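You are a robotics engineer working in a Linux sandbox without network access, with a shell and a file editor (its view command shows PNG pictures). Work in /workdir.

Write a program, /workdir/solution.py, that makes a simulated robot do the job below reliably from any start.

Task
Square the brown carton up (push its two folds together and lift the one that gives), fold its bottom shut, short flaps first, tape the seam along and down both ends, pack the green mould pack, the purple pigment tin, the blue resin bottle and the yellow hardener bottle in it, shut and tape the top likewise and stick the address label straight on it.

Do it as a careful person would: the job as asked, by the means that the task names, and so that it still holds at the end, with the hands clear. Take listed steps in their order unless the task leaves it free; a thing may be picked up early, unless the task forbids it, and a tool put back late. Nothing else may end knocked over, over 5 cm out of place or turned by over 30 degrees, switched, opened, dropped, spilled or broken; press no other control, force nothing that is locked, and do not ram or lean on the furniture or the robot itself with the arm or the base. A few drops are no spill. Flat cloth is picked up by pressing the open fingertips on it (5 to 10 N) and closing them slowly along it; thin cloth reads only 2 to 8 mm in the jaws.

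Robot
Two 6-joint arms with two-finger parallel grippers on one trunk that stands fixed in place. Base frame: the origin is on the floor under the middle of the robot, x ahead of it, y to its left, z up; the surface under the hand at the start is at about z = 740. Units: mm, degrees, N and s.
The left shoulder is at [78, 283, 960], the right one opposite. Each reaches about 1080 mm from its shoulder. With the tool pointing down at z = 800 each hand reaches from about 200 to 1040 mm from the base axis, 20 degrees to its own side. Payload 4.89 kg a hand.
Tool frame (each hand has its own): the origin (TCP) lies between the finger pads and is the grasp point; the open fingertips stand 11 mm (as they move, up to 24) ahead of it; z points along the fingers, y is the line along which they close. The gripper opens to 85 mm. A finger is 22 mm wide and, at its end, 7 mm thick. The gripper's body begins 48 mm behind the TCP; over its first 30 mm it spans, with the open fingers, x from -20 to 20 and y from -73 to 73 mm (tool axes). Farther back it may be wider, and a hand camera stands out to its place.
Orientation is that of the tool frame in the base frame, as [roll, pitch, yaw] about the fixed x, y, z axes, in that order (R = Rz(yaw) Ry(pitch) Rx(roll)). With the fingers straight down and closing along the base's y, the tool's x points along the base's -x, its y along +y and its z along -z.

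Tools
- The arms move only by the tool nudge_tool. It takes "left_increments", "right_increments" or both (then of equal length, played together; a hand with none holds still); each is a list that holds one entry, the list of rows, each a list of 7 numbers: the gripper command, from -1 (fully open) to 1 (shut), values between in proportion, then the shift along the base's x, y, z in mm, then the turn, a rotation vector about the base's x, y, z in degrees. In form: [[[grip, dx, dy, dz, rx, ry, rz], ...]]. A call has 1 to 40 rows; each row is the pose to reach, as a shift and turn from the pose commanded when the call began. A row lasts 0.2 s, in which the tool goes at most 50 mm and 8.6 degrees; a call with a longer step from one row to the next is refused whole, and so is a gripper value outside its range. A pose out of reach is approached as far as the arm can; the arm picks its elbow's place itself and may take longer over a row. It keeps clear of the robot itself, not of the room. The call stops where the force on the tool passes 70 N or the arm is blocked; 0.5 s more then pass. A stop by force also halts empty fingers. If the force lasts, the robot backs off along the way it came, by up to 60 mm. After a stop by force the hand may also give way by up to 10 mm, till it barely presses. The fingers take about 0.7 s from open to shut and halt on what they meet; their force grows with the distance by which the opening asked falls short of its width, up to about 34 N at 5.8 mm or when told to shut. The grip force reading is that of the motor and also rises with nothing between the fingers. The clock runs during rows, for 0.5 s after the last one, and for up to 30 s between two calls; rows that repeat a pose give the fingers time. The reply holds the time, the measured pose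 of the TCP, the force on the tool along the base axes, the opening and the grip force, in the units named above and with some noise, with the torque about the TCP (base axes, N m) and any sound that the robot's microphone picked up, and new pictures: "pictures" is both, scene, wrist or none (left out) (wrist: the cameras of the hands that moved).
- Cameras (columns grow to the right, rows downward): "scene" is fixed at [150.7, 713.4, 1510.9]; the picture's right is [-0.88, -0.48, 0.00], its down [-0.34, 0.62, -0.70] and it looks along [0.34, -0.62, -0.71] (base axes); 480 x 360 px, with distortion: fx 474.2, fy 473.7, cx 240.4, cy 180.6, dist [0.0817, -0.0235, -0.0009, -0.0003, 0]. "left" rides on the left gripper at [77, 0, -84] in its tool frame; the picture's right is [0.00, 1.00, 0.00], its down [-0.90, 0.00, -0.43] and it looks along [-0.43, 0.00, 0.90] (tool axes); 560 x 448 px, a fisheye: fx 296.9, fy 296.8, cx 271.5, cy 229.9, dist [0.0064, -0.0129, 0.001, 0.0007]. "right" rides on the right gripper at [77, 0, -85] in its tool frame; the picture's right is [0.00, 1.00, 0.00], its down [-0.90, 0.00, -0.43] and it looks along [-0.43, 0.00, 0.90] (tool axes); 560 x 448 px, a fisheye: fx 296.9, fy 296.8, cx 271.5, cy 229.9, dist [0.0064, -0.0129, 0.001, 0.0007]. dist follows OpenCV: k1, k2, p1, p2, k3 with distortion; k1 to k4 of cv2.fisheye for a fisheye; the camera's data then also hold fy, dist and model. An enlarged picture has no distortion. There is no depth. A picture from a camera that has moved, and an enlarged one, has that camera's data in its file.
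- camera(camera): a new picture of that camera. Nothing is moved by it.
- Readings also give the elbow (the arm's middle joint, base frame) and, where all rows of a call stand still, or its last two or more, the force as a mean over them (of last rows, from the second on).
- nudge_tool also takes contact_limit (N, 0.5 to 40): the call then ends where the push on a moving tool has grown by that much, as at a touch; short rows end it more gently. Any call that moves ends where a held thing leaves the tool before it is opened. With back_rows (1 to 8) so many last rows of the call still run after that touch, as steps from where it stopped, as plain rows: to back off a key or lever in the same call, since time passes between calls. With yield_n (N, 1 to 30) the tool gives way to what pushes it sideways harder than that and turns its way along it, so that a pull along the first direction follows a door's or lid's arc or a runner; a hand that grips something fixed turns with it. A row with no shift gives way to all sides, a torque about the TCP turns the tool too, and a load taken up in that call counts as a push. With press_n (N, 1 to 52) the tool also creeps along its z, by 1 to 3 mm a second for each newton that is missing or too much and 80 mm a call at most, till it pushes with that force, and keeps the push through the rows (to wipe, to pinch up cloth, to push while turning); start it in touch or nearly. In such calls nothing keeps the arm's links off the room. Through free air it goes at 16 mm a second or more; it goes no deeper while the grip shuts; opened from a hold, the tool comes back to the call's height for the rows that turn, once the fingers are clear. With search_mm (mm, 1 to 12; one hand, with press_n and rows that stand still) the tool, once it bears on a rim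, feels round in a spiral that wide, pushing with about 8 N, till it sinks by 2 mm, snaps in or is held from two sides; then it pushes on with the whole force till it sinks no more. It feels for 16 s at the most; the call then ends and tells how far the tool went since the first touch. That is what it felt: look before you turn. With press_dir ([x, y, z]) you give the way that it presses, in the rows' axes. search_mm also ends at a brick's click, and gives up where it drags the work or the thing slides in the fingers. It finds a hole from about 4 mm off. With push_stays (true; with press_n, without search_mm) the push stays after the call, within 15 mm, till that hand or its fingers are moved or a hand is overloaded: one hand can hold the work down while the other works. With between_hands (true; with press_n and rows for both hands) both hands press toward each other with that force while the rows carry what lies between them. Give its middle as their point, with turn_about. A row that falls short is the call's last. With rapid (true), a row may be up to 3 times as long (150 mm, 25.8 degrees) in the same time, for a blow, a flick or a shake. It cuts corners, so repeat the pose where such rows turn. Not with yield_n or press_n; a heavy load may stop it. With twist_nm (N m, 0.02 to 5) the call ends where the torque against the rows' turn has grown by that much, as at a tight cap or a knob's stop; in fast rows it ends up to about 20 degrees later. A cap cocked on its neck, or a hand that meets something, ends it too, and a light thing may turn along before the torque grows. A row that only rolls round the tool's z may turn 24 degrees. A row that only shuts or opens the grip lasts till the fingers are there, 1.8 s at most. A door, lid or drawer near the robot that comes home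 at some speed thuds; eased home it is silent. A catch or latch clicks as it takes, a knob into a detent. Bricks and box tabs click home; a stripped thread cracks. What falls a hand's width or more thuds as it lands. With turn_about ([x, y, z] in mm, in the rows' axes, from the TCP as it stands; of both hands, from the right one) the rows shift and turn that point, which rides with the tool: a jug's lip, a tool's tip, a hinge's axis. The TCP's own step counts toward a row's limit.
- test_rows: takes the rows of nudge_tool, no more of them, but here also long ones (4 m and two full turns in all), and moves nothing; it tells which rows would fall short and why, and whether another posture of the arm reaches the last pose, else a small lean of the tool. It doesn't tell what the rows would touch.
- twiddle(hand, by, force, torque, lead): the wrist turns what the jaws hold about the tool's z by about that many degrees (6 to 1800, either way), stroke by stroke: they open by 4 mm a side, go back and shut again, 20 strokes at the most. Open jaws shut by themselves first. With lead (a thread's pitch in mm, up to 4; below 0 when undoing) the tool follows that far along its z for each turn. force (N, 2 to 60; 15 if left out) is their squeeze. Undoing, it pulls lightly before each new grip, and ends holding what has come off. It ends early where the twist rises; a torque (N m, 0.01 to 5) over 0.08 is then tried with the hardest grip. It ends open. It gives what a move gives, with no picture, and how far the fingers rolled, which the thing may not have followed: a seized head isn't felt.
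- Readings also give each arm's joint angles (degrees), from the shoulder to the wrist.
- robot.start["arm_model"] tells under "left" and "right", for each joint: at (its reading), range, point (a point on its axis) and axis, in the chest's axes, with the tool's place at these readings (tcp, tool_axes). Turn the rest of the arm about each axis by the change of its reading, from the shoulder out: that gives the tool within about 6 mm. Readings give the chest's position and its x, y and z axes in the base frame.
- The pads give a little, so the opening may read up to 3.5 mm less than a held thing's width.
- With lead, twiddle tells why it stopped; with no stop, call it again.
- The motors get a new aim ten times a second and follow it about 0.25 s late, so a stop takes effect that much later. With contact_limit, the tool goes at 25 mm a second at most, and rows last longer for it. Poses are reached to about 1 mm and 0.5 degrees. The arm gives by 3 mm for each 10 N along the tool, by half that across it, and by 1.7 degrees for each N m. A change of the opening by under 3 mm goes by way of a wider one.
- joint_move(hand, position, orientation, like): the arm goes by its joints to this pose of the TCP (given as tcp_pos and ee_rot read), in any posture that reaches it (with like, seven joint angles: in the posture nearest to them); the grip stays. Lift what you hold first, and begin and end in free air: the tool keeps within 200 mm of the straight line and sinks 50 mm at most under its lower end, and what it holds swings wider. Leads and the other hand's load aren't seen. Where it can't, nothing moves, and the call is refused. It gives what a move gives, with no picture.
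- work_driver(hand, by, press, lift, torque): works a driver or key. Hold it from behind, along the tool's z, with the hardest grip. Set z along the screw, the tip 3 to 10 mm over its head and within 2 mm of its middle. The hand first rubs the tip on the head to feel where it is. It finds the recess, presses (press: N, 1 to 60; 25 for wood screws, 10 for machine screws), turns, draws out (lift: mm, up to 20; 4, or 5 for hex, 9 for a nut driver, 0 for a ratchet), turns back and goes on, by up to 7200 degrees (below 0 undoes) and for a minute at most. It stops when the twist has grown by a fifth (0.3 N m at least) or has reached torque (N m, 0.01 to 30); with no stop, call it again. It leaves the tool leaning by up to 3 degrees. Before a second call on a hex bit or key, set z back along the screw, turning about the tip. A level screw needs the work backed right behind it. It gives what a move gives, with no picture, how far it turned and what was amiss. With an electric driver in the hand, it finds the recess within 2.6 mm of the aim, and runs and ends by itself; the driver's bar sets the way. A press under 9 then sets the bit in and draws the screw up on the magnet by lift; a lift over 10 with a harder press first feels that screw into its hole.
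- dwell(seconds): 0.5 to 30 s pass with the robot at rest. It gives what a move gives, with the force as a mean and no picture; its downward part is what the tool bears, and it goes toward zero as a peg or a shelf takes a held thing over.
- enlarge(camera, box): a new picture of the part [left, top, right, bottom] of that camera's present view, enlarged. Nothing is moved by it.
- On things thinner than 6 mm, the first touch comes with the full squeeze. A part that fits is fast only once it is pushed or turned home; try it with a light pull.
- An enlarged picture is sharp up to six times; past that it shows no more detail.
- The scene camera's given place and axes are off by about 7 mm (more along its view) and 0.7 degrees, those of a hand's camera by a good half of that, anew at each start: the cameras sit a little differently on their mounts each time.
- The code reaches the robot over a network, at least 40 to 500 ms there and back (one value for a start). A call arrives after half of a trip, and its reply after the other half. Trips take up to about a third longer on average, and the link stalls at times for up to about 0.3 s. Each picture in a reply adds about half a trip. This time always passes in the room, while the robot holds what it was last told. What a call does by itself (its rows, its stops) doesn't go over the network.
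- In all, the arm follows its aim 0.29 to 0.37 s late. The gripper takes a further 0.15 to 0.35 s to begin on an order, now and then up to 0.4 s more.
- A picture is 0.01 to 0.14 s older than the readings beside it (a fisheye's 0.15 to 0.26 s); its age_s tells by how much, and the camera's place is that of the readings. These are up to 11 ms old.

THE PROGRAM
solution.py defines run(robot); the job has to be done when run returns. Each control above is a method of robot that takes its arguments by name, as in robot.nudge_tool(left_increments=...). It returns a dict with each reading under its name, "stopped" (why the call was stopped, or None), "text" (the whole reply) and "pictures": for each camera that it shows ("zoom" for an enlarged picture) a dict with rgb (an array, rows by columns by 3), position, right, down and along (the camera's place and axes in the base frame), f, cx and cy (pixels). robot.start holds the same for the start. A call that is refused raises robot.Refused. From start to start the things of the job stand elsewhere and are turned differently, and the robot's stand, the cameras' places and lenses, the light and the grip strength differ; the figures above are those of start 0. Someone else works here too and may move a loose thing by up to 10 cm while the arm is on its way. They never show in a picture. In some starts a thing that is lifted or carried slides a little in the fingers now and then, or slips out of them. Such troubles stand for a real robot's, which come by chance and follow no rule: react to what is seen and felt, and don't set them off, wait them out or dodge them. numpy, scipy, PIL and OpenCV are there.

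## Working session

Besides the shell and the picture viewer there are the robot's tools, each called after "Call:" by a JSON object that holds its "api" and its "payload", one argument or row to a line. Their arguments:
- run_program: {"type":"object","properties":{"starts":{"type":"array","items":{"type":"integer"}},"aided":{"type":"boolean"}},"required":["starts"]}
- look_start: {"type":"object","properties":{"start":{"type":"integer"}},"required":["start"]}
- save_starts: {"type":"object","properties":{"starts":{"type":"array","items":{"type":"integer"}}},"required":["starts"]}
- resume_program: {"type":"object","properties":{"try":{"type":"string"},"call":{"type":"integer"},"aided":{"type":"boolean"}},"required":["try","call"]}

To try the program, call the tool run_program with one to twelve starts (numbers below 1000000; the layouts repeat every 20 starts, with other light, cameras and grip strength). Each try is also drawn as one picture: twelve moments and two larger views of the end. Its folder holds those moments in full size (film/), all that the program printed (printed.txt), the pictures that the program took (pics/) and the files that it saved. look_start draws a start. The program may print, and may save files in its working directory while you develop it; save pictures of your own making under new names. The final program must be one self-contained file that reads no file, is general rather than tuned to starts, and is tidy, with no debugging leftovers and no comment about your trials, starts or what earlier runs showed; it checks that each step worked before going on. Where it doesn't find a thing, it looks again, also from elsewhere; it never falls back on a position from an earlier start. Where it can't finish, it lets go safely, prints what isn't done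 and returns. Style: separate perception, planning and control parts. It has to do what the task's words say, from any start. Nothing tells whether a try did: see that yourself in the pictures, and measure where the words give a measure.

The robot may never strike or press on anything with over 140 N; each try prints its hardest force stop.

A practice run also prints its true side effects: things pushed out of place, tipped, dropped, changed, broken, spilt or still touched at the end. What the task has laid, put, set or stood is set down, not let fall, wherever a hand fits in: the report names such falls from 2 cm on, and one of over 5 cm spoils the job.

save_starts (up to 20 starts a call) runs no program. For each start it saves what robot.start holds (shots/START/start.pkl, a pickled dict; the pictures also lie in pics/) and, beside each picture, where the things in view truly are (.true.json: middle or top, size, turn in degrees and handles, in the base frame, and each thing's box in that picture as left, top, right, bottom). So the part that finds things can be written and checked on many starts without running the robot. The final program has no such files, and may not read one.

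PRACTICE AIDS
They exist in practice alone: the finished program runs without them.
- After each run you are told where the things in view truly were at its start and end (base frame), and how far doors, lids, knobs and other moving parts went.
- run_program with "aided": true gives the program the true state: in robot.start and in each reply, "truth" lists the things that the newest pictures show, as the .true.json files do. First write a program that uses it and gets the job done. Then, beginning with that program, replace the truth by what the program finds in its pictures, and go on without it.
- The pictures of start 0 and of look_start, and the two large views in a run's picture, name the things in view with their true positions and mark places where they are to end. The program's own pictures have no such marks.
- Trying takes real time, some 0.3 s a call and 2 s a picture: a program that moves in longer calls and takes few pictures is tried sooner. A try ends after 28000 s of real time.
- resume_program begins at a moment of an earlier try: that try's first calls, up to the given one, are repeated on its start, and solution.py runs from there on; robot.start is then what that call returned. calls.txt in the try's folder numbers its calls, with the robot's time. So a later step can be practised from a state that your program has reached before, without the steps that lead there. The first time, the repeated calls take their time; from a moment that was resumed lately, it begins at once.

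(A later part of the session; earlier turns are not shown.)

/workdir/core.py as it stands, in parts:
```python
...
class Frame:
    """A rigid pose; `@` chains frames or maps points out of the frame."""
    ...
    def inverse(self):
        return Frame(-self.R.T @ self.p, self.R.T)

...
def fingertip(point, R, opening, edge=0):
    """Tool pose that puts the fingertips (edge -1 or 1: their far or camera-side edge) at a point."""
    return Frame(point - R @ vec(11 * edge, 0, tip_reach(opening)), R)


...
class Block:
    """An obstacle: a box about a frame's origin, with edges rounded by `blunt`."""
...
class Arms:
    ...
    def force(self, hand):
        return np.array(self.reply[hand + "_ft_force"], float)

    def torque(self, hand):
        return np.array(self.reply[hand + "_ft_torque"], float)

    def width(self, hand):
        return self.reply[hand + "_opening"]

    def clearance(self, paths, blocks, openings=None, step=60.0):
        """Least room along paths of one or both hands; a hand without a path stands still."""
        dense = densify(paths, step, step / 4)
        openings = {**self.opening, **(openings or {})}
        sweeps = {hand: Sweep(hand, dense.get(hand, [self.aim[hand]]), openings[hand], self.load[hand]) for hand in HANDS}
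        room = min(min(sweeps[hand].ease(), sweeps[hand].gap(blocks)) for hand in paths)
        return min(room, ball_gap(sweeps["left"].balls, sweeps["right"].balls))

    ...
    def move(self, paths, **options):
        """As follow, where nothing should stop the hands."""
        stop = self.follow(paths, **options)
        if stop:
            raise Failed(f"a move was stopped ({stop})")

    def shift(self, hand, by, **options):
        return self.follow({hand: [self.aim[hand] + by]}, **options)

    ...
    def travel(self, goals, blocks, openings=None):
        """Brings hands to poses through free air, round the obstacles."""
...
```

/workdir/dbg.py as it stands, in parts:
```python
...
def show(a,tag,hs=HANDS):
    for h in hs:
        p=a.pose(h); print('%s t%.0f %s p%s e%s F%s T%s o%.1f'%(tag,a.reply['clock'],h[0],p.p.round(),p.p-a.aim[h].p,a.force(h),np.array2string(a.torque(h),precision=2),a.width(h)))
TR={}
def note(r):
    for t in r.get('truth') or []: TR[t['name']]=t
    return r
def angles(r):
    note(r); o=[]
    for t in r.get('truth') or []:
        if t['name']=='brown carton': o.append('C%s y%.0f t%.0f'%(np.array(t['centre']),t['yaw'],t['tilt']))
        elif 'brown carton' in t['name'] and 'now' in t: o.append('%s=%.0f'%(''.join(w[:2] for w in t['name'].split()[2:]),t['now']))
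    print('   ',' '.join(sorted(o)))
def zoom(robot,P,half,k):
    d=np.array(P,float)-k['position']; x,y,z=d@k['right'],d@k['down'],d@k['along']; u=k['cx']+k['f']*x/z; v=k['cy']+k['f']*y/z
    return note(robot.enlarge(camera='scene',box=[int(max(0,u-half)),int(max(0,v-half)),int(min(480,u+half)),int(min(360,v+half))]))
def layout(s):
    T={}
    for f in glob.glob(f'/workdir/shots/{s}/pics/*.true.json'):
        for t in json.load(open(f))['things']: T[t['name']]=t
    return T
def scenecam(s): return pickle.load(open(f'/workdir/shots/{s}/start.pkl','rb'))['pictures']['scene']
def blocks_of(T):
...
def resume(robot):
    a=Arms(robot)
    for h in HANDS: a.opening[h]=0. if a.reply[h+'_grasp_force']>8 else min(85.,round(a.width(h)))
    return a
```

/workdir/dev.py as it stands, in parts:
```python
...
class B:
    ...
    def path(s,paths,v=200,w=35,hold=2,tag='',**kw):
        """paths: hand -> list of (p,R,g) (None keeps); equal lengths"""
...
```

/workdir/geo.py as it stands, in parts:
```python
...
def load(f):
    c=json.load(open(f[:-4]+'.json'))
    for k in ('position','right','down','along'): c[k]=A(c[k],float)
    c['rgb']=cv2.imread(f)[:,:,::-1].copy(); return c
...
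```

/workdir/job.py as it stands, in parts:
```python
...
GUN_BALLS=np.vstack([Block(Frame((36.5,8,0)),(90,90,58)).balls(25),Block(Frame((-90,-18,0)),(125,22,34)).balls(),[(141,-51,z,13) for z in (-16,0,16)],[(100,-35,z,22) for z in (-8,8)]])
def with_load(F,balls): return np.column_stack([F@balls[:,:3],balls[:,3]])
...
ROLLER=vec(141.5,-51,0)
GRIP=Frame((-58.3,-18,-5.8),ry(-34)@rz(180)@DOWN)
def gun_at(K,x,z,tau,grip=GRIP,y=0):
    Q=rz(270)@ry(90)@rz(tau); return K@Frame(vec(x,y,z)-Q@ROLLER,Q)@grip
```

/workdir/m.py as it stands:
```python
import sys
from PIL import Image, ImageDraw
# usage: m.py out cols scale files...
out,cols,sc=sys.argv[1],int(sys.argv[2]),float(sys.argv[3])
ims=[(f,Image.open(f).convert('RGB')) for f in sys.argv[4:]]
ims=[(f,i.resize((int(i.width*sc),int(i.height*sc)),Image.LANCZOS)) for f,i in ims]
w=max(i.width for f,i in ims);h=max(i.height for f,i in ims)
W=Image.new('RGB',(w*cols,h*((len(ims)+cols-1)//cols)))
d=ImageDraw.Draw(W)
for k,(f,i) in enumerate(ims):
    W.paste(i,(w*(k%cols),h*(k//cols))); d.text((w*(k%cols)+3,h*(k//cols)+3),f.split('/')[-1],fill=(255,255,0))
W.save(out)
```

View /workdir/v/a.png

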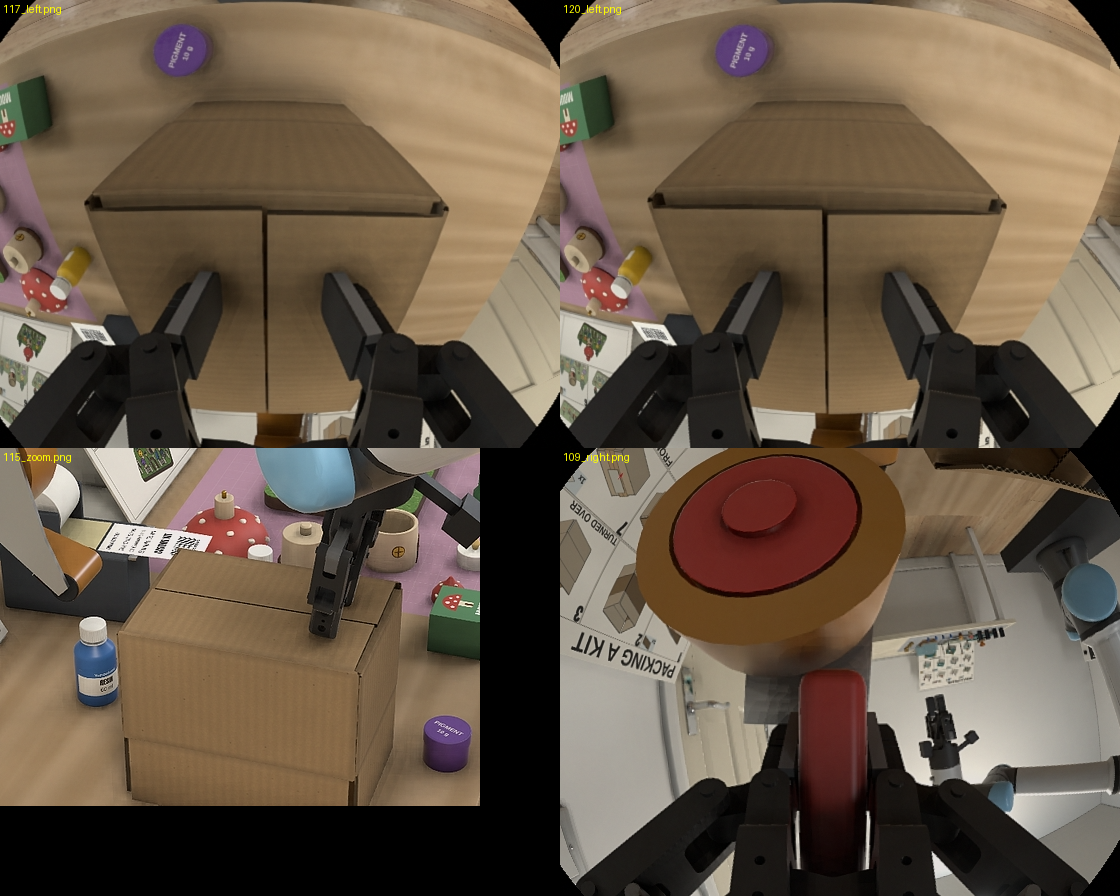

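```bash
cd /workdir; cat > solution.py <<'E'
import sys; sys.path.insert(0,'/workdir')
from job import *
def run(robot):
    a=resume(robot); k=scenecam(3)
    K=Frame((479.5,25.5,856))
    look=lambda:zoom(robot,K.p+30*Z+40*X,50,k)
    a.load['right']=with_load(GRIP.inverse(),GUN_BALLS)
    g=lambda *x:gun_at(K,*x)
    a.shift('left',-4*Z,hold=1)
    a.move({'right':[g(98,0,-10)]},speed=20,hold=3); show(a,'press'); look()
    a.move({'right':[g(98,20,-10)]},speed=25,hold=1); show(a,'up',['right']); look()
    a.move({'right':[g(98,45,-10)]},speed=25,hold=1); show(a,'up',['right']); look()
    a.move({'right':[g(99,55,-10),g(97,62,-8),g(90,64,-5)]},speed=25,hold=1); show(a,'corner',['right']); look()
    a.move({'right':[g(60,64,0)]},speed=25,hold=1); show(a,'top'); r=look(); angles(r)
    print([t for t in r['truth'] if 'tape' in t['name']])
    print(a.reply['text'])
E
```

```text
(no output)
```

Call:
{"api": "resume_program", "payload": {
  "try": "024_start3",
  "call": 94,
  "aided": true
}}

```text
start 3: the program ran to its end; ended at 202 s after 11 calls; force stops 0; side effects: parcel back bottom is still touched; parcel front bottom is still touched; parcel tape gun is still touched; picture: runs/025_start3/film.png
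truly, at the start (base frame, mm): brown carton middle [484.0, 70.0, 742.0], turned -93.0 degrees; green mould pack middle [357.0, -225.0, 761.0], turned -91.0 degrees; brown carton inside top [440.0, 72.0, 808.0], turned -93.0 degrees; purple pigment tin middle [335.0, -40.0, 756.0], turned 156.0 degrees; blue resin bottle middle [656.0, -36.0, 780.0], turned -128.0 degrees; yellow hardener bottle middle [556.0, -219.0, 775.0], turned -7.0 degrees; address label middle [655.0, -194.0, 815.0], turned -86.0 degrees; upper cottage storey middle [535.0, -308.0, 767.0], turned -110.0 degrees; red cottage roof middle [632.0, -338.0, 771.0], turned -90.0 degrees; lower cottage storey middle [457.0, -353.0, 763.0], turned -75.0 degrees; red tape gun middle [503.0, 263.0, 769.0], turned 3.0 degrees; label feeder middle [735.0, -189.0, 808.0], turned -86.0 degrees; garden base middle [532.0, -538.0, 753.0], turned -90.0 degrees; red turret top middle [382.0, -293.0, 754.0], turned -90.0 degrees; brown carton left top flap middle [566.0, 96.0, 748.0], turned to 0.0 degrees (shut 90.0, open 0.0); battery tea light middle [372.0, -373.0, 757.0], turned -90.0 degrees
truly, at the end (base frame, mm): brown carton middle [480.0, 91.0, 856.0], turned -180.0 degrees; green mould pack middle [357.0, -225.0, 761.0], turned -91.0 degrees; brown carton inside top [481.0, 24.0, 901.0], turned -180.0 degrees; purple pigment tin middle [335.0, -40.0, 756.0], turned 156.0 degrees; blue resin bottle middle [656.0, -36.0, 780.0], turned -128.0 degrees; yellow hardener bottle middle [556.0, -219.0, 775.0], turned -7.0 degrees; address label middle [655.0, -194.0, 815.0], turned -86.0 degrees; brown carton right bottom flap middle [416.0, 23.0, 903.0], turned to 90.0 degrees (shut 90.0, open 0.0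); brown carton front bottom flap middle [481.0, 58.0, 907.0], turned to 90.4 degrees (shut 90.0, open 0.0); brown carton back bottom flap middle [479.0, -10.0, 907.0], turned to 90.4 degrees (shut 90.0, open 0.0); brown carton right wall middle [383.0, 24.0, 856.0], turned to 89.2 degrees (shut 90.0, open 0.0); red tape gun middle [588.0, 28.0, 1064.0], turned 85.0 degrees; brown carton back wall middle [479.0, -43.0, 856.0], turned to 90.8 degrees (shut 90.0, open 0.0); brown carton left bottom flap middle [544.0, 25.0, 903.0], turned to 90.0 degrees (shut 90.0, open 0.0); brown carton right top flap middle [383.0, 24.0, 776.0], turned to -0.0 degrees (shut 90.0, open 0.0); brown carton left wall middle [577.0, 24.0, 856.0], turned to 89.2 degrees (shut 90.0, open 0.0)
truly, parts that move: brown carton left top flap turns from 90 (shut) to 0 (open) degrees: 0 at the start, 0 to 0 on the way, -0 at the end; brown carton front bottom flap turns from 90 (shut) to 0 (open) degrees: 46.1 at the start, 46.1 to 90.4 on the way, 90.4 at the end; brown carton back bottom flap turns from 90 (shut) to 0 (open) degrees: 47.1 at the start, 46.8 to 90.4 on the way, 90.4 at the end; brown carton left bottom flap turns from 90 (shut) to 0 (open) degrees: 87 at the start, 86.9 to 90.1 on the way, 90 at the end; brown carton right bottom flap turns from 90 (shut) to 0 (open) degrees: 87.1 at the start, 86.9 to 90 on the way, 90 at the end; brown carton back wall turns from 90 (shut) to 0 (open) degrees: 91.1 at the start, 90.8 to 91.1 on the way, 90.8 at the end; brown carton left wall turns from 90 (shut) to 0 (open) degrees: 88.9 at the start, 88.9 to 89.2 on the way, 89.2 at the end; brown carton right wall turns from 90 (shut) to 0 (open) degrees: 88.9 at the start, 88.9 to 89.2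 on the way, 89.2 at the end
press t190 l p[420.  28. 929.] e[-0.3 -0.3  2.4] F[-2.6  0.4 11.5] T[0.04 0.17 0.01] o51.5
press t190 r p[ 646.   30. 1048.] e[ 1.  -1.4  1.1] F[ 6.8  0.2 -3.8] T[ 0.17 -1.23 -0.14] o22.4
up t192 r p[ 645.   30. 1066.] e[ 0.6 -0.8 -0.5] F[ 4.7 -0.8 -5.2] T[-0.02 -1.05 -0.07] o22.7
up t194 r p[ 644.   30. 1092.] e[-0.6 -1.   0.2] F[ 6.5  0.1 -5.8] T[-0.03 -1.13 -0.04] o22.7
corner t198 r p[ 618.   31. 1115.] e[-2.3 -0.2 -1.4] F[ 0.  -0.8 -3.7] T[0.05 0.07 0.03] o22.0
top t201 l p[420.  28. 929.] e[ 0.  -0.4  2.4] F[-0.8  0.4 11.5] T[ 0.02  0.12 -0.01] o51.3
top t201 r p[ 571.   30. 1119.] e[-1.9 -0.9 -0.9] F[-0.7 -0.4 -4. ] T[-0.02  0.1  -0.02] o22.0
    C[480.  91. 856.] y-180 t90 babofl=90 bawa=91 frbofl=90 lebofl=90 lewa=89 ribofl=90 ritofl=-0 riwa=89
[{'name': 'red tape gun', 'centre': [588.0, 28.0, 1064.0], 'size': [307.0, 125.0, 58.0], 'yaw': 85.0, 'tilt': 92, 'foot_top_z': [909.0, 1219.0], 'handles': [[571.0, 23.0, 1157.0]]}]
clock: 201.1
left_tcp_pos: [420.4, 27.7, 929.4]
left_ee_rot: [-179.6, 9.9, -179.7]
left_ft_force: [-0.8, 0.4, 11.5]
left_ft_torque: [0.02, 0.12, -0.01]
left_opening: 51.3
left_grasp_force: 3.0
left_joint angles: [35.4, 9.1, 0.0, 116.1, 133.5, 95.5, 35.3]
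left_elbow: [112.0, 376.0, 1380.7]
right_tcp_pos: [570.6, 30.4, 1118.9]
right_ee_rot: [179.0, 56.1, -90.6]
right_ft_force: [-0.7, -0.4, -4.0]
right_ft_torque: [-0.02, 0.1, -0.02]
right_opening: 22.0
right_grasp_force: 25.5
right_joint angles: [12.3, 13.1, 0.0, 99.3, 129.2, 35.6, -68.9]
right_elbow: [151.1, -391.4, 1375.0]
right joints allow a turn about the tool's z of: [240.0, -100.0]
chest position: [-0.1, -0.0, 960.1]
chest axes: [[1.0, 0.0, 0.0001], [0.0, 1.0, 0.0], [-0.0001, 0.0, 1.0]]
```

```bash
cd /workdir; python3 m.py v/a.png 3 0.9 runs/025_start3/pics/*zoom.png; ls runs/025_start3/pics/
```

```text
121_left.json
121_left.png
125_zoom.json
125_zoom.png
127_zoom.json
127_zoom.png
129_zoom.json
129_zoom.png
131_zoom.json
131_zoom.png
134_zoom.json
134_zoom.png
```

View /workdir/v/a.png

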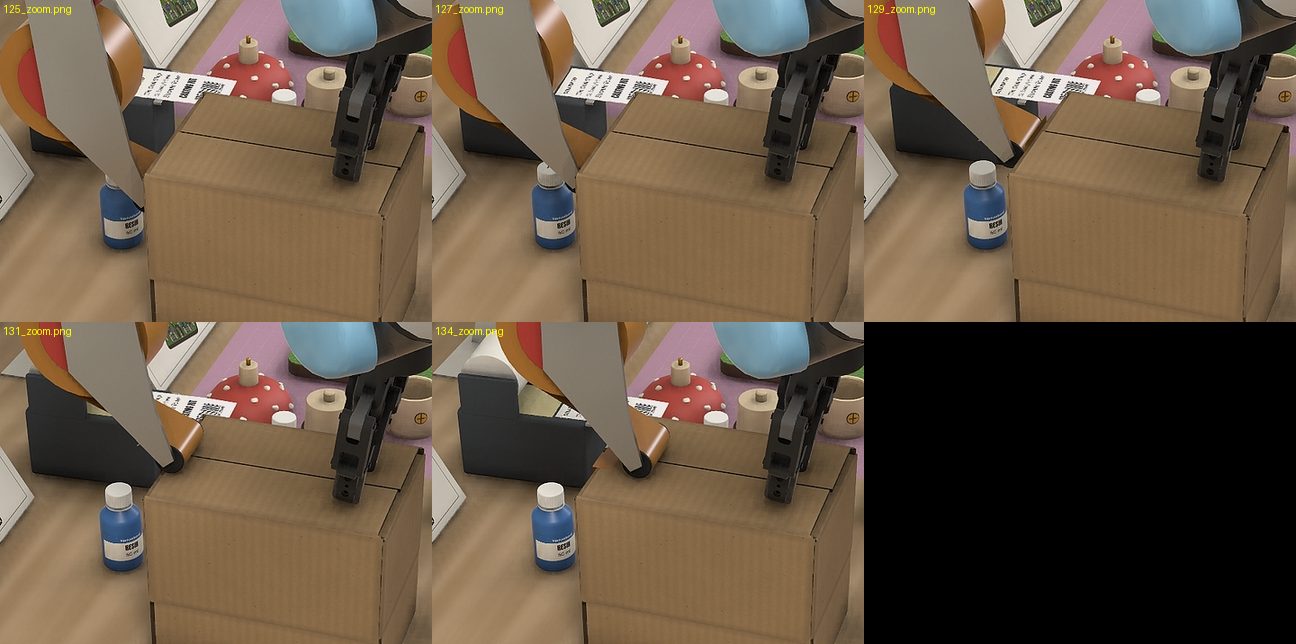

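```bash
cd /workdir; python3 m.py v/a.png 2 1.5 runs/025_start3/pics/129_zoom.png runs/025_start3/pics/134_zoom.png; cat runs/025_start3/pics/134_zoom.json | head -c 1500
```

```text
{"position": [180.9, 1013.7, 1570.5], "right": [-0.9474, -0.32, 0.0], "down": [-0.1801, 0.533, -0.8267], "along": [0.2646, -0.7833, -0.5626], "f": 1699.4, "cx": 248.4, "cy": 209.8, "age_s": 0.083}
```

View /workdir/v/a.png

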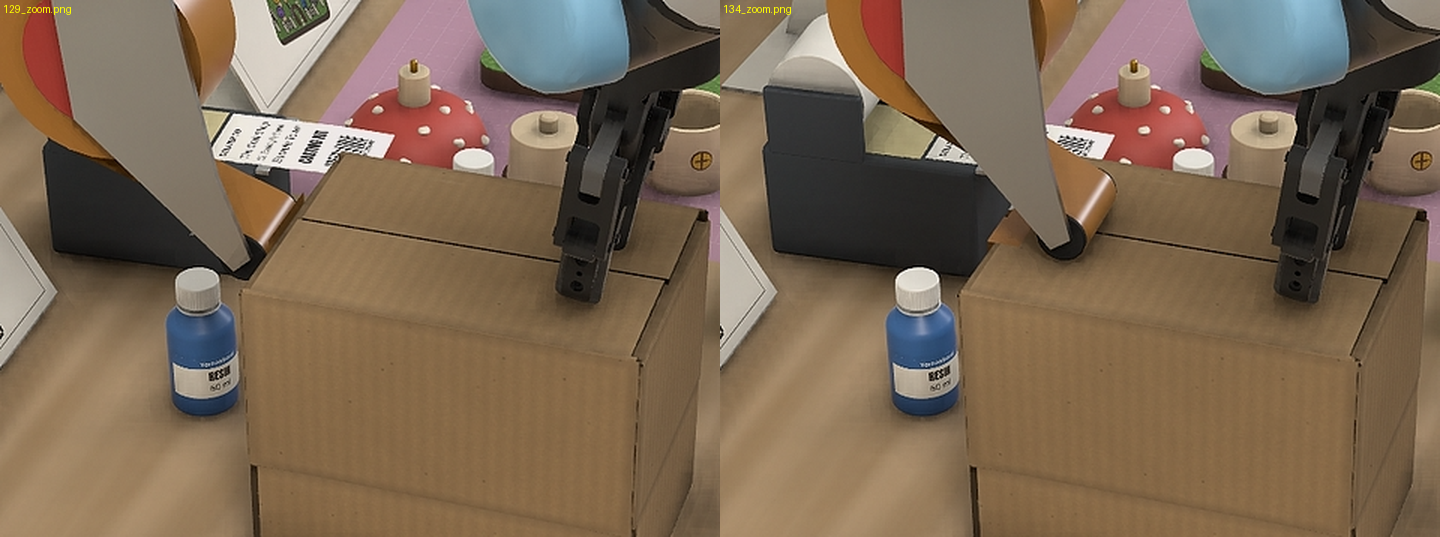

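```bash
cd /workdir
cat > solution.py <<'E'
import sys; sys.path.insert(0,'/workdir')
from job import *
def run(robot):
    a=resume(robot); k=scenecam(3); T=layout(3); Bd=blocks_of(T); Bd.pop('red tape gun'); B=list(Bd.values())
    K=Frame((480,24,856)); box=Block(K+-32*Z,(200,140,168))
    look=lambda:zoom(robot,K.p+30*Z,50,k)
    a.load['right']=with_load(GRIP.inverse(),GUN_BALLS)
    g=lambda *x:gun_at(K,*x)
    hold=lambda x,z,w=50:K@fingertip(vec(x,0,z),ry(-10)@DOWN,w)
    a.move({'right':[g(60,57,0)]},speed=15,hold=3); show(a,'top',['right'])
    a.move({'right':[g(30,57,0)]},speed=30,hold=2); show(a,'top',['right']); look()
    a.move({'left':[hold(-55,70),hold(-70,120),hold(-70,120)+250*Y+50*Z]}); show(a,'left off',['right']); angles(look())
    a.move({'right':[g(-20,57,25)]},speed=40,hold=2); show(a,'top',['right']); angles(look())
    a.move({'right':[g(-80,57,55)]},speed=40,hold=2); show(a,'top',['right']); angles(look())
    hold=lambda x,z,w=50:K@fingertip(vec(x,0,z),rz(180)@ry(-10)@DOWN,w)
    for name,R in (('a',DOWN),('b',rz(180)@DOWN),('c',rx(-20)@DOWN),('d',rx(-30)@rz(-90)@DOWN)):
        print(name,a.clearance({'left':[K@fingertip(vec(50,0,70),R,50)]},B))
    hold=lambda x,z,w=50:K@fingertip(vec(x,0,z),DOWN,w)
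    a.travel({'left':hold(60,80)},B+[box]); a.move({'left':[hold(60,47)]},speed=30,hold=2); show(a,'hold'); look()
E
```

```text
(no output)
```

Call:
{"api": "resume_program", "payload": {
  "try": "025_start3",
  "call": 105,
  "aided": true
}}

```text
start 3: the program ran to its end; ended at 226 s after 12 calls; force stops 0; side effects: parcel back bottom is still touched; parcel front bottom is still touched; parcel tape gun is still touched; picture: runs/026_start3/film.png
truly, at the start (base frame, mm): brown carton middle [484.0, 70.0, 742.0], turned -93.0 degrees; green mould pack middle [357.0, -225.0, 761.0], turned -91.0 degrees; brown carton inside top [440.0, 72.0, 808.0], turned -93.0 degrees; purple pigment tin middle [335.0, -40.0, 756.0], turned 156.0 degrees; blue resin bottle middle [656.0, -36.0, 780.0], turned -128.0 degrees; yellow hardener bottle middle [556.0, -219.0, 775.0], turned -7.0 degrees; address label middle [655.0, -194.0, 815.0], turned -86.0 degrees; upper cottage storey middle [535.0, -308.0, 767.0], turned -110.0 degrees; red cottage roof middle [632.0, -338.0, 771.0], turned -90.0 degrees; lower cottage storey middle [457.0, -353.0, 763.0], turned -75.0 degrees; red tape gun middle [503.0, 263.0, 769.0], turned 3.0 degrees; label feeder middle [735.0, -189.0, 808.0], turned -86.0 degrees; garden base middle [532.0, -538.0, 753.0], turned -90.0 degrees; red turret top middle [382.0, -293.0, 754.0], turned -90.0 degrees; brown carton left top flap middle [566.0, 96.0, 748.0], turned to 0.0 degrees (shut 90.0, open 0.0); battery tea light middle [372.0, -373.0, 757.0], turned -90.0 degrees
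truly, at the end (base frame, mm): brown carton middle [481.0, 91.0, 856.0], turned -180.0 degrees; green mould pack middle [357.0, -225.0, 761.0], turned -91.0 degrees; brown carton inside top [481.0, 24.0, 901.0], turned -180.0 degrees; purple pigment tin middle [335.0, -40.0, 756.0], turned 156.0 degrees; blue resin bottle middle [656.0, -36.0, 780.0], turned -128.0 degrees; yellow hardener bottle middle [556.0, -219.0, 775.0], turned -7.0 degrees; address label middle [655.0, -194.0, 815.0], turned -86.0 degrees; brown carton left bottom flap middle [544.0, 24.0, 903.0], turned to 90.0 degrees (shut 90.0, open 0.0); brown carton front bottom flap middle [481.0, 57.0, 907.0], turned to 90.4 degrees (shut 90.0, open 0.0); brown carton back bottom flap middle [479.0, -10.0, 907.0], turned to 90.3 degrees (shut 90.0, open 0.0); red tape gun middle [310.0, 24.0, 1041.0], turned -2.0 degrees; brown carton left wall middle [577.0, 24.0, 856.0], turned to 89.2 degrees (shut 90.0, open 0.0); brown carton back wall middle [479.0, -43.0, 856.0], turned to 90.8 degrees (shut 90.0, open 0.0); brown carton right bottom flap middle [416.0, 23.0, 903.0], turned to 90.0 degrees (shut 90.0, open 0.0); brown carton left top flap middle [577.0, 24.0, 776.0], turned to -0.0 degrees (shut 90.0, open 0.0); brown carton right wall middle [383.0, 23.0, 856.0], turned to 89.2 degrees (shut 90.0, open 0.0)
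truly, parts that move: brown carton left top flap turns from 90 (shut) to 0 (open) degrees: 0 at the start, 0 to 0 on the way, -0 at the end; brown carton right bottom flap turns from 90 (shut) to 0 (open) degrees: 89.6 at the start, 89.6 to 90 on the way, 90 at the end; brown carton front bottom flap turns from 90 (shut) to 0 (open) degrees: 88.5 at the start, 88.5 to 90.4 on the way, 90.4 at the end; brown carton back bottom flap turns from 90 (shut) to 0 (open) degrees: 88.6 at the start, 88.6 to 90.4 on the way, 90.3 at the end; brown carton right wall turns from 90 (shut) to 0 (open) degrees: 89.2 at the start, 89.2 to 89.2 on the way, 89.2 at the end; brown carton back wall turns from 90 (shut) to 0 (open) degrees: 90.8 at the start, 90.8 to 90.8 on the way, 90.8 at the end; brown carton left bottom flap turns from 90 (shut) to 0 (open) degrees: 89.6 at the start, 89.6 to 90 on the way, 90 at the end; brown carton right top flap turns from 90 (shut) to 0 (open) degrees: -0 at the start, -0 to -0 on the way, -0 at the end
top t203 r p[ 574.   30. 1117.] e[0.6 0.3 4.2] F[-0.6  0.9  4.9] T[0.07 0.42 0.  ] o22.1
top t205 r p[ 545.   30. 1117.] e[ 2.  -0.2  4.6] F[0.5 0.4 5.7] T[-0.08  0.22 -0.02] o22.1
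left off t209 r p[ 545.   30. 1117.] e[ 2.1 -0.1  4.6] F[ 0.7 -0.2  6.8] T[-0.15  0.26  0.01] o22.1
    C[481.  91. 856.] y-180 t90 babofl=90 bawa=91 frbofl=90 frtofl=0 lebofl=90 lewa=89 ribofl=90 riwa=89
top t214 r p[ 406.   29. 1111.] e[ 0.6 -0.4  2.7] F[0.9 0.  3.4] T[ 0.05 -0.27  0.02] o22.1
    C[481.  91. 856.] y-180 t90 babofl=90 bawa=91 frbofl=90 frtofl=0 lebofl=90 lewa=89 ribofl=90 riwa=89
top t219 r p[ 256.   30. 1056.] e[1.  0.2 1.7] F[ 0.5  1.3 -0.3] T[ 0.08 -0.23  0.  ] o22.1
    C[480.  91. 856.] y-180 t90 babofl=90 bawa=91 frbofl=90 frtofl=0 lebofl=90 ribofl=90 ritofl=-0 riwa=89
a 23.80332034355679
b 67.51006818575503
c 31.357715514823738
d 70.76031190055221
hold t226 l p[540.  24. 927.] e[ 0.5 -0.2  3.8] F[ 0.6  1.5 17. ] T[0.07 0.02 0.  ] o56.3
hold t226 r p[ 256.   30. 1056.] e[0.6 0.1 1.8] F[ 0.5  0.6 -0.8] T[-0.01 -0.24  0.01] o22.1
```

```bash
cd /workdir; python3 m.py v/a.png 3 0.9 runs/026_start3/pics/*zoom.png; tail -3 runs/026_start3/calls.txt
```

```text
115 222.9 s nudge_tool
116 226.0 s nudge_tool
117 226.2 s enlarge
```

View /workdir/v/a.png

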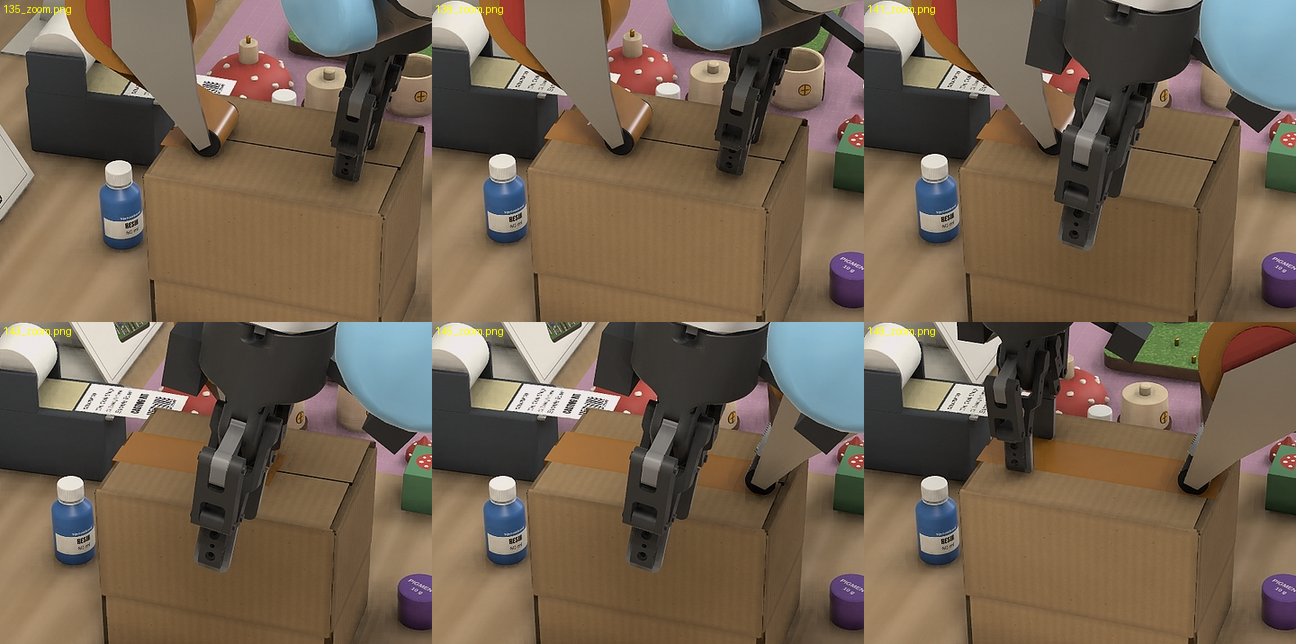

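```bash
cd /workdir; cat > solution.py <<'E'
import sys; sys.path.insert(0,'/workdir')
from job import *
def run(robot):
    a=resume(robot); k=scenecam(3); T=layout(3); Bd=blocks_of(T); Bd.pop('red tape gun'); B=list(Bd.values())
    K=Frame((480,24,856)); box=Block(K+-32*Z,(200,140,168))
    look=lambda:zoom(robot,K.p+20*Z-80*X,35,k)
    a.load['right']=with_load(GRIP.inverse(),GUN_BALLS)
    g=lambda *x:gun_at(K,*x)
    a.move({'right':[g(-80,52,55)]},speed=15,hold=2); show(a,'top',['right'])
    a.move({'right':[g(-95,52,55)]},speed=25,hold=2); show(a,'edge',['right']); look()
    a.move({'right':[g(-99,50,55)]},speed=15,hold=2); show(a,'corner',['right'])
    a.move({'right':[g(-102,46,55)]},speed=15,hold=2); show(a,'corner',['right']); look()
    a.move({'right':[g(-103,35,55)]},speed=15,hold=2); show(a,'wall',['right']); look()
    a.move({'right':[g(-103,0,55)]},speed=25,hold=2); show(a,'wall'); look()
    for t in (45,38,30):
        a.move({'right':[g(-103,0,t)]},speed=50,hold=2); show(a,t,['right']); print(a.reply['text'][:60].replace('\n',' '),[l for l in a.reply['text'].split('\n') if 'sound' in l]); look()
    a.move({'right':[g(-135,0,30)]},speed=25,hold=2); show(a,'off'); look()
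E
```

```text
(no output)
```

Call:
{"api": "resume_program", "payload": {
  "try": "026_start3",
  "call": 117,
  "aided": true
}}

```text
start 3: the program ran to its end; ended at 248 s after 18 calls; force stops 0; side effects: parcel back bottom is still touched; parcel front bottom is still touched; parcel tape gun is still touched; picture: runs/027_start3/film.png
truly, at the start (base frame, mm): brown carton middle [484.0, 70.0, 742.0], turned -93.0 degrees; green mould pack middle [357.0, -225.0, 761.0], turned -91.0 degrees; brown carton inside top [440.0, 72.0, 808.0], turned -93.0 degrees; purple pigment tin middle [335.0, -40.0, 756.0], turned 156.0 degrees; blue resin bottle middle [656.0, -36.0, 780.0], turned -128.0 degrees; yellow hardener bottle middle [556.0, -219.0, 775.0], turned -7.0 degrees; address label middle [655.0, -194.0, 815.0], turned -86.0 degrees; upper cottage storey middle [535.0, -308.0, 767.0], turned -110.0 degrees; red cottage roof middle [632.0, -338.0, 771.0], turned -90.0 degrees; lower cottage storey middle [457.0, -353.0, 763.0], turned -75.0 degrees; red tape gun middle [503.0, 263.0, 769.0], turned 3.0 degrees; label feeder middle [735.0, -189.0, 808.0], turned -86.0 degrees; garden base middle [532.0, -538.0, 753.0], turned -90.0 degrees; red turret top middle [382.0, -293.0, 754.0], turned -90.0 degrees; brown carton left top flap middle [566.0, 96.0, 748.0], turned to 0.0 degrees (shut 90.0, open 0.0); battery tea light middle [372.0, -373.0, 757.0], turned -90.0 degrees
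truly, at the end (base frame, mm): brown carton middle [481.0, 90.0, 856.0], turned -180.0 degrees; green mould pack middle [357.0, -225.0, 761.0], turned -91.0 degrees; brown carton inside top [481.0, 23.0, 901.0], turned -180.0 degrees; purple pigment tin middle [335.0, -40.0, 756.0], turned 156.0 degrees; blue resin bottle middle [656.0, -36.0, 780.0], turned -128.0 degrees; yellow hardener bottle middle [556.0, -219.0, 775.0], turned -7.0 degrees; address label middle [655.0, -194.0, 815.0], turned -86.0 degrees; brown carton left bottom flap middle [544.0, 23.0, 903.0], turned to 90.5 degrees (shut 90.0, open 0.0); brown carton front bottom flap middle [481.0, 56.0, 907.0], turned to 90.4 degrees (shut 90.0, open 0.0); brown carton back bottom flap middle [479.0, -11.0, 907.0], turned to 90.4 degrees (shut 90.0, open 0.0); brown carton left wall middle [577.0, 23.0, 856.0], turned to 89.2 degrees (shut 90.0, open 0.0); red tape gun middle [333.0, 21.0, 1036.0], turned -12.0 degrees; brown carton back wall middle [479.0, -44.0, 856.0], turned to 90.8 degrees (shut 90.0, open 0.0); brown carton right bottom flap middle [416.0, 22.0, 903.0], turned to 90.4 degrees (shut 90.0, open 0.0); brown carton left top flap middle [577.0, 23.0, 776.0], turned to -0.0 degrees (shut 90.0, open 0.0); brown carton right wall middle [383.0, 22.0, 856.0], turned to 89.2 degrees (shut 90.0, open 0.0)
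truly, parts that move: brown carton left top flap turns from 90 (shut) to 0 (open) degrees: 0 at the start, 0 to 0 on the way, -0 at the end; brown carton right bottom flap turns from 90 (shut) to 0 (open) degrees: 90 at the start, 90 to 90.4 on the way, 90.4 at the end; brown carton front bottom flap turns from 90 (shut) to 0 (open) degrees: 90.4 at the start, 90.3 to 90.4 on the way, 90.4 at the end; brown carton back bottom flap turns from 90 (shut) to 0 (open) degrees: 90.4 at the start, 90.3 to 90.4 on the way, 90.4 at the end; brown carton right wall turns from 90 (shut) to 0 (open) degrees: 89.2 at the start, 89.2 to 89.2 on the way, 89.2 at the end; brown carton back wall turns from 90 (shut) to 0 (open) degrees: 90.8 at the start, 90.8 to 90.8 on the way, 90.8 at the end; brown carton left bottom flap turns from 90 (shut) to 0 (open) degrees: 90 at the start, 90 to 90.5 on the way, 90.5 at the end; brown carton right top flap turns from 90 (shut) to 0 (open) degrees: -0 at the start, -0 to -0 on the way, -0 at the end
top t227 r p[ 256.   30. 1052.] e[0.9 0.2 2.7] F[-1.5  0.3  6.1] T[ 0.1  -0.99  0.02] o22.5
edge t229 r p[ 241.   31. 1052.] e[0.7 1.3 2.5] F[-0.2  0.1  2.8] T[ 0.04 -0.79 -0.05] o22.5
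corner t231 r p[ 236.   31. 1050.] e[-0.4  1.3  2.9] F[-1.9 -0.5  6.1] T[ 0.04 -0.98  0.02] o22.8
corner t233 r p[ 232.   30. 1047.] e[-0.8  0.7  3.2] F[-2.5  1.3  7.1] T[ 0.16 -1.2   0.16] o22.8
wall t235 r p[ 233.   31. 1035.] e[0.6 1.  2. ] F[-0.5  0.7  7.8] T[ 0.05 -1.39  0.11] o25.4
wall t238 l p[540.  23. 928.] e[ 0.  -0.5  0. ] F[-0.1  0.6 19.2] T[ 0.02  0.05 -0.02] o53.1
wall t238 r p[ 232.   31. 1001.] e[-0.6  1.   3.8] F[-0.4  1.4  8. ] T[-0.06 -1.62  0.16] o33.0
45 t241 r p[ 260.   31. 1022.] e[0.7 1.  1.5] F[0.3 1.7 7.9] T[-0.14 -1.69  0.15] o35.2
clock: 240.6 left_tcp_pos: [540.1, 22.5, 928.4] left_ee_rot: []
38 t243 r p[ 281.   31. 1037.] e[0.6 1.4 3.5] F[-1.7  1.1  9.4] T[-0.26 -1.61  0.12] o35.6
clock: 242.8 left_tcp_pos: [540.1, 22.6, 928.4] left_ee_rot: []
30 t245 r p[ 302.   32. 1051.] e[-3.2  1.9  5.6] F[-16.7   1.9  13.4] T[-0.23 -1.68  0.03] o38.6
clock: 244.9 left_tcp_pos: [540.9, 22.4, 928.2] left_ee_rot: []
off t248 l p[540.  22. 928.] e[ 0.3 -0.8  0.1] F[-0.3 -0.3 18.8] T[0.   0.04 0.  ] o52.8
off t248 r p[ 275.   31. 1048.] e[1.5 1.  2.7] F[1.8 0.5 6.9] T[-0.35 -1.58  0.04] o38.7
```

```bash
cd /workdir; python3 m.py v/a.png 4 0.7 runs/027_start3/pics/*zoom.png; tail -20 runs/027_start3/calls.txt
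```

```text
116 225.2 s nudge_tool
117 225.4 s enlarge
118 227.4 s nudge_tool
119 229.2 s nudge_tool
120 229.5 s enlarge
121 231.2 s nudge_tool
122 232.9 s nudge_tool
123 233.1 s enlarge
124 235.2 s nudge_tool
125 235.5 s enlarge
126 238.2 s nudge_tool
127 238.4 s enlarge
128 240.6 s nudge_tool
129 240.8 s enlarge
130 242.8 s nudge_tool
131 243.0 s enlarge
132 244.9 s nudge_tool
133 245.2 s enlarge
134 247.9 s nudge_tool
135 248.2 s enlarge
```

View /workdir/v/a.png

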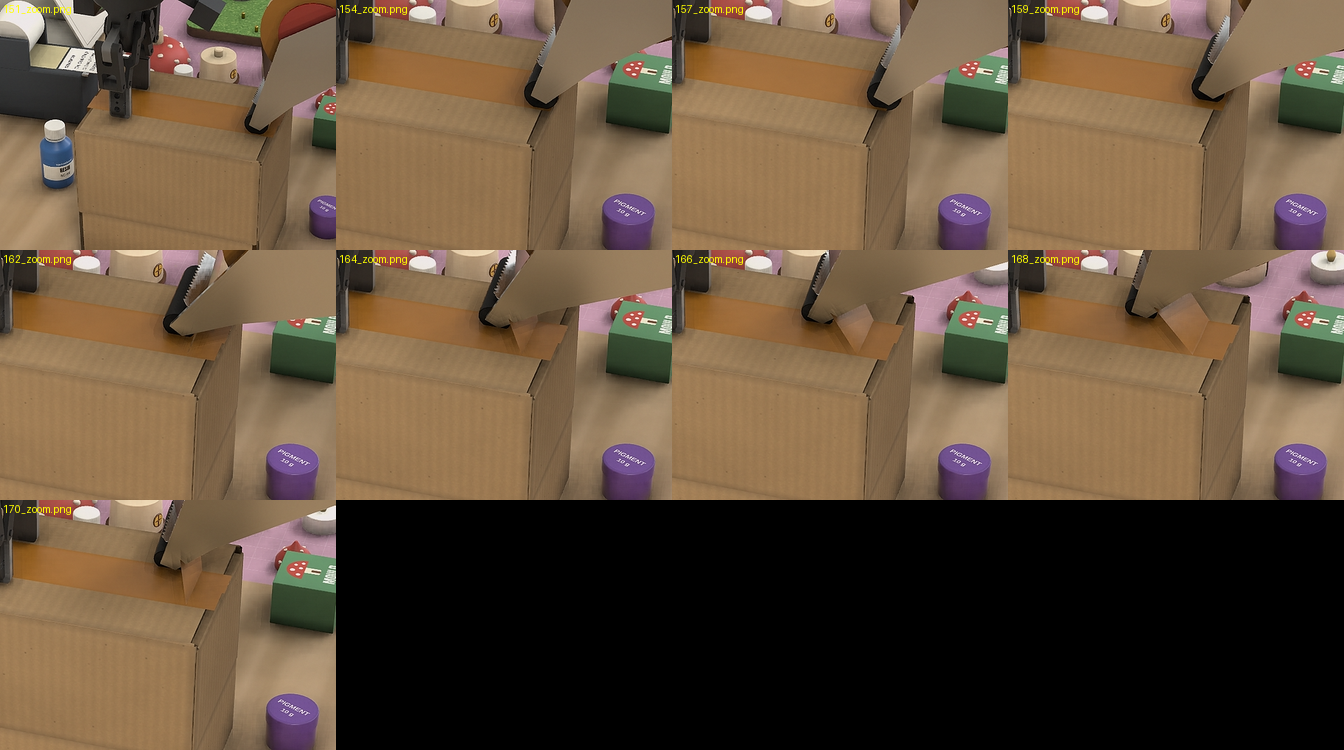

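```bash
cd /workdir
cat >> job.py <<'E'
WEIGHT=vec(0,0,-4.0); KAPPA=4.3e-5
def grip_from_truth(a):
    note(a.robot.camera(camera='right')); t=TR['red tape gun']; I=a.pose('right').inverse()
    c,h=I@t['centre'],I@t['handles'][0]; d=c-h; ang=np.degrees(np.arctan2(d[2],d[0]))
    R=ry(-ang)@rz(180)@DOWN; p=vec(-90.5,-18,0)-R@vec(h[0],0,h[2]); print('grip',ang,p); return Frame(p,R)
class Taper:
    def __init__(s,a,K,grip): s.a,s.K,s.grip=a,K,grip; s.off=np.zeros(3)
    def give(s,P,f):
        G=P@s.grip.inverse(); r=G@ROLLER-P.p; z=P.R[:,2]; F=f+WEIGHT
        return .15*F+.15*(F@z)*z+KAPPA*np.cross(np.cross(r,f)+np.cross(G@(36.5,8,0)-P.p,WEIGHT),r)
    def pose(s,x,z,tau,phi,N):
        """roller centre at x,z; phi: normal's angle, 0 up, 90 far"""
        P=gun_at(s.K,x,z,tau,s.grip)+s.off; n=s.K.R@vec(sin(phi),0,cos(phi)); return P+-s.give(P,N*n)
    def roll(s,way,speed=30,learn=True,tag=''):
        s.a.move({'right':[s.pose(*w) for w in way]},speed=speed,spin=20,hold=3)
        x,z,tau,phi,N=way[-1]; n=s.K.R@vec(sin(phi),0,cos(phi)); got=(s.a.force('right')-WEIGHT)@n; P=s.a.aim['right']
        c=(s.give(P,n)-s.give(P,0*n))@n
        if learn: s.off=s.off+n*(got-N)*c
        rc=s.K.inverse()@(s.a.pose('right')@s.grip.inverse()@ROLLER)
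        print(tag,way[-1],'got %.1f'%got,'F',s.a.force('right')-WEIGHT,'T',np.array2string(s.a.torque('right'),precision=2),'o',s.a.width('right'),'off',s.off,'roller',rc,'c %.2f'%c)
        return got
E
cat > solution.py <<'E'
import sys; sys.path.insert(0,'/workdir')
from job import *
def run(robot):
    a=resume(robot); k=scenecam(3); T=layout(3); Bd=blocks_of(T); Bd.pop('red tape gun'); B=list(Bd.values())
    K=Frame((480,25,856)); box=Block(K+-32*Z,(200,140,168))
    look=lambda x:zoom(robot,K.p+30*Z+x*X,32,k)
    grip=grip_from_truth(a); a.load['right']=with_load(grip.inverse(),GUN_BALLS)
    t=Taper(a,K,grip); W,H=98.5,53
    a.shift('left',-2*Z)
    t.roll([(W+12,0,-10,90,4)],speed=15); t.roll([(W+12,0,-10,90,4.5)])
    t.roll([(W+12,25,-10,90,4.5)]); t.roll([(W+12,H-6,-10,90,4.5)]); look(90)
    arc=lambda sx,phis,tau,N:[(sx*W+12*sin(p),H+12*cos(p),tau,p,N) for p in phis]
    t.roll(arc(1,(90,75,60),-10,4.5),speed=12,learn=False); t.roll(arc(1,(45,30),-10,5),speed=12,learn=False); look(90)
    t.roll(arc(1,(15,0),-10,6)+[(88,H+12,-10,0,6)],speed=12); look(90)
    t.roll([(70,H+12,0,0,8)]); t.roll([(40,H+12,10,0,8)]); look(90)
    hold=lambda x,z,w=50:K@fingertip(vec(x,0,z),ry(-10)@DOWN,w)
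    a.move({'left':[hold(-55,70),hold(-70,120),hold(-70,120)+250*Y+150*Z]})
    t.roll([(0,H+12,25,0,7)]); t.roll([(-40,H+12,42,0,6)]); t.roll([(-80,H+12,60,0,5)])
    hold=lambda x,z,w=50:K@fingertip(vec(x,0,z),DOWN,w)
    a.travel({'left':hold(60,80)},B+[box]); a.move({'left':[hold(60,47)]},speed=30,hold=2); show(a,'hold')
    t.roll([(-92,H+12,60,0,4.5)]); look(-90)
    t.roll(arc(-1,(0,-15,-30),60,4.5),speed=12,learn=False); t.roll(arc(-1,(-45,-60),60,4.5),speed=12,learn=False); look(-90)
    t.roll(arc(-1,(-75,-90),60,4.5)+[(-W-12,H-8,60,-90,4.5)],speed=12); look(-90)
    t.roll([(-W-12,25,60,-90,4.5)]); t.roll([(-W-12,0,60,-90,4.5)]); look(-90)
E
```

```text
(no output)
```

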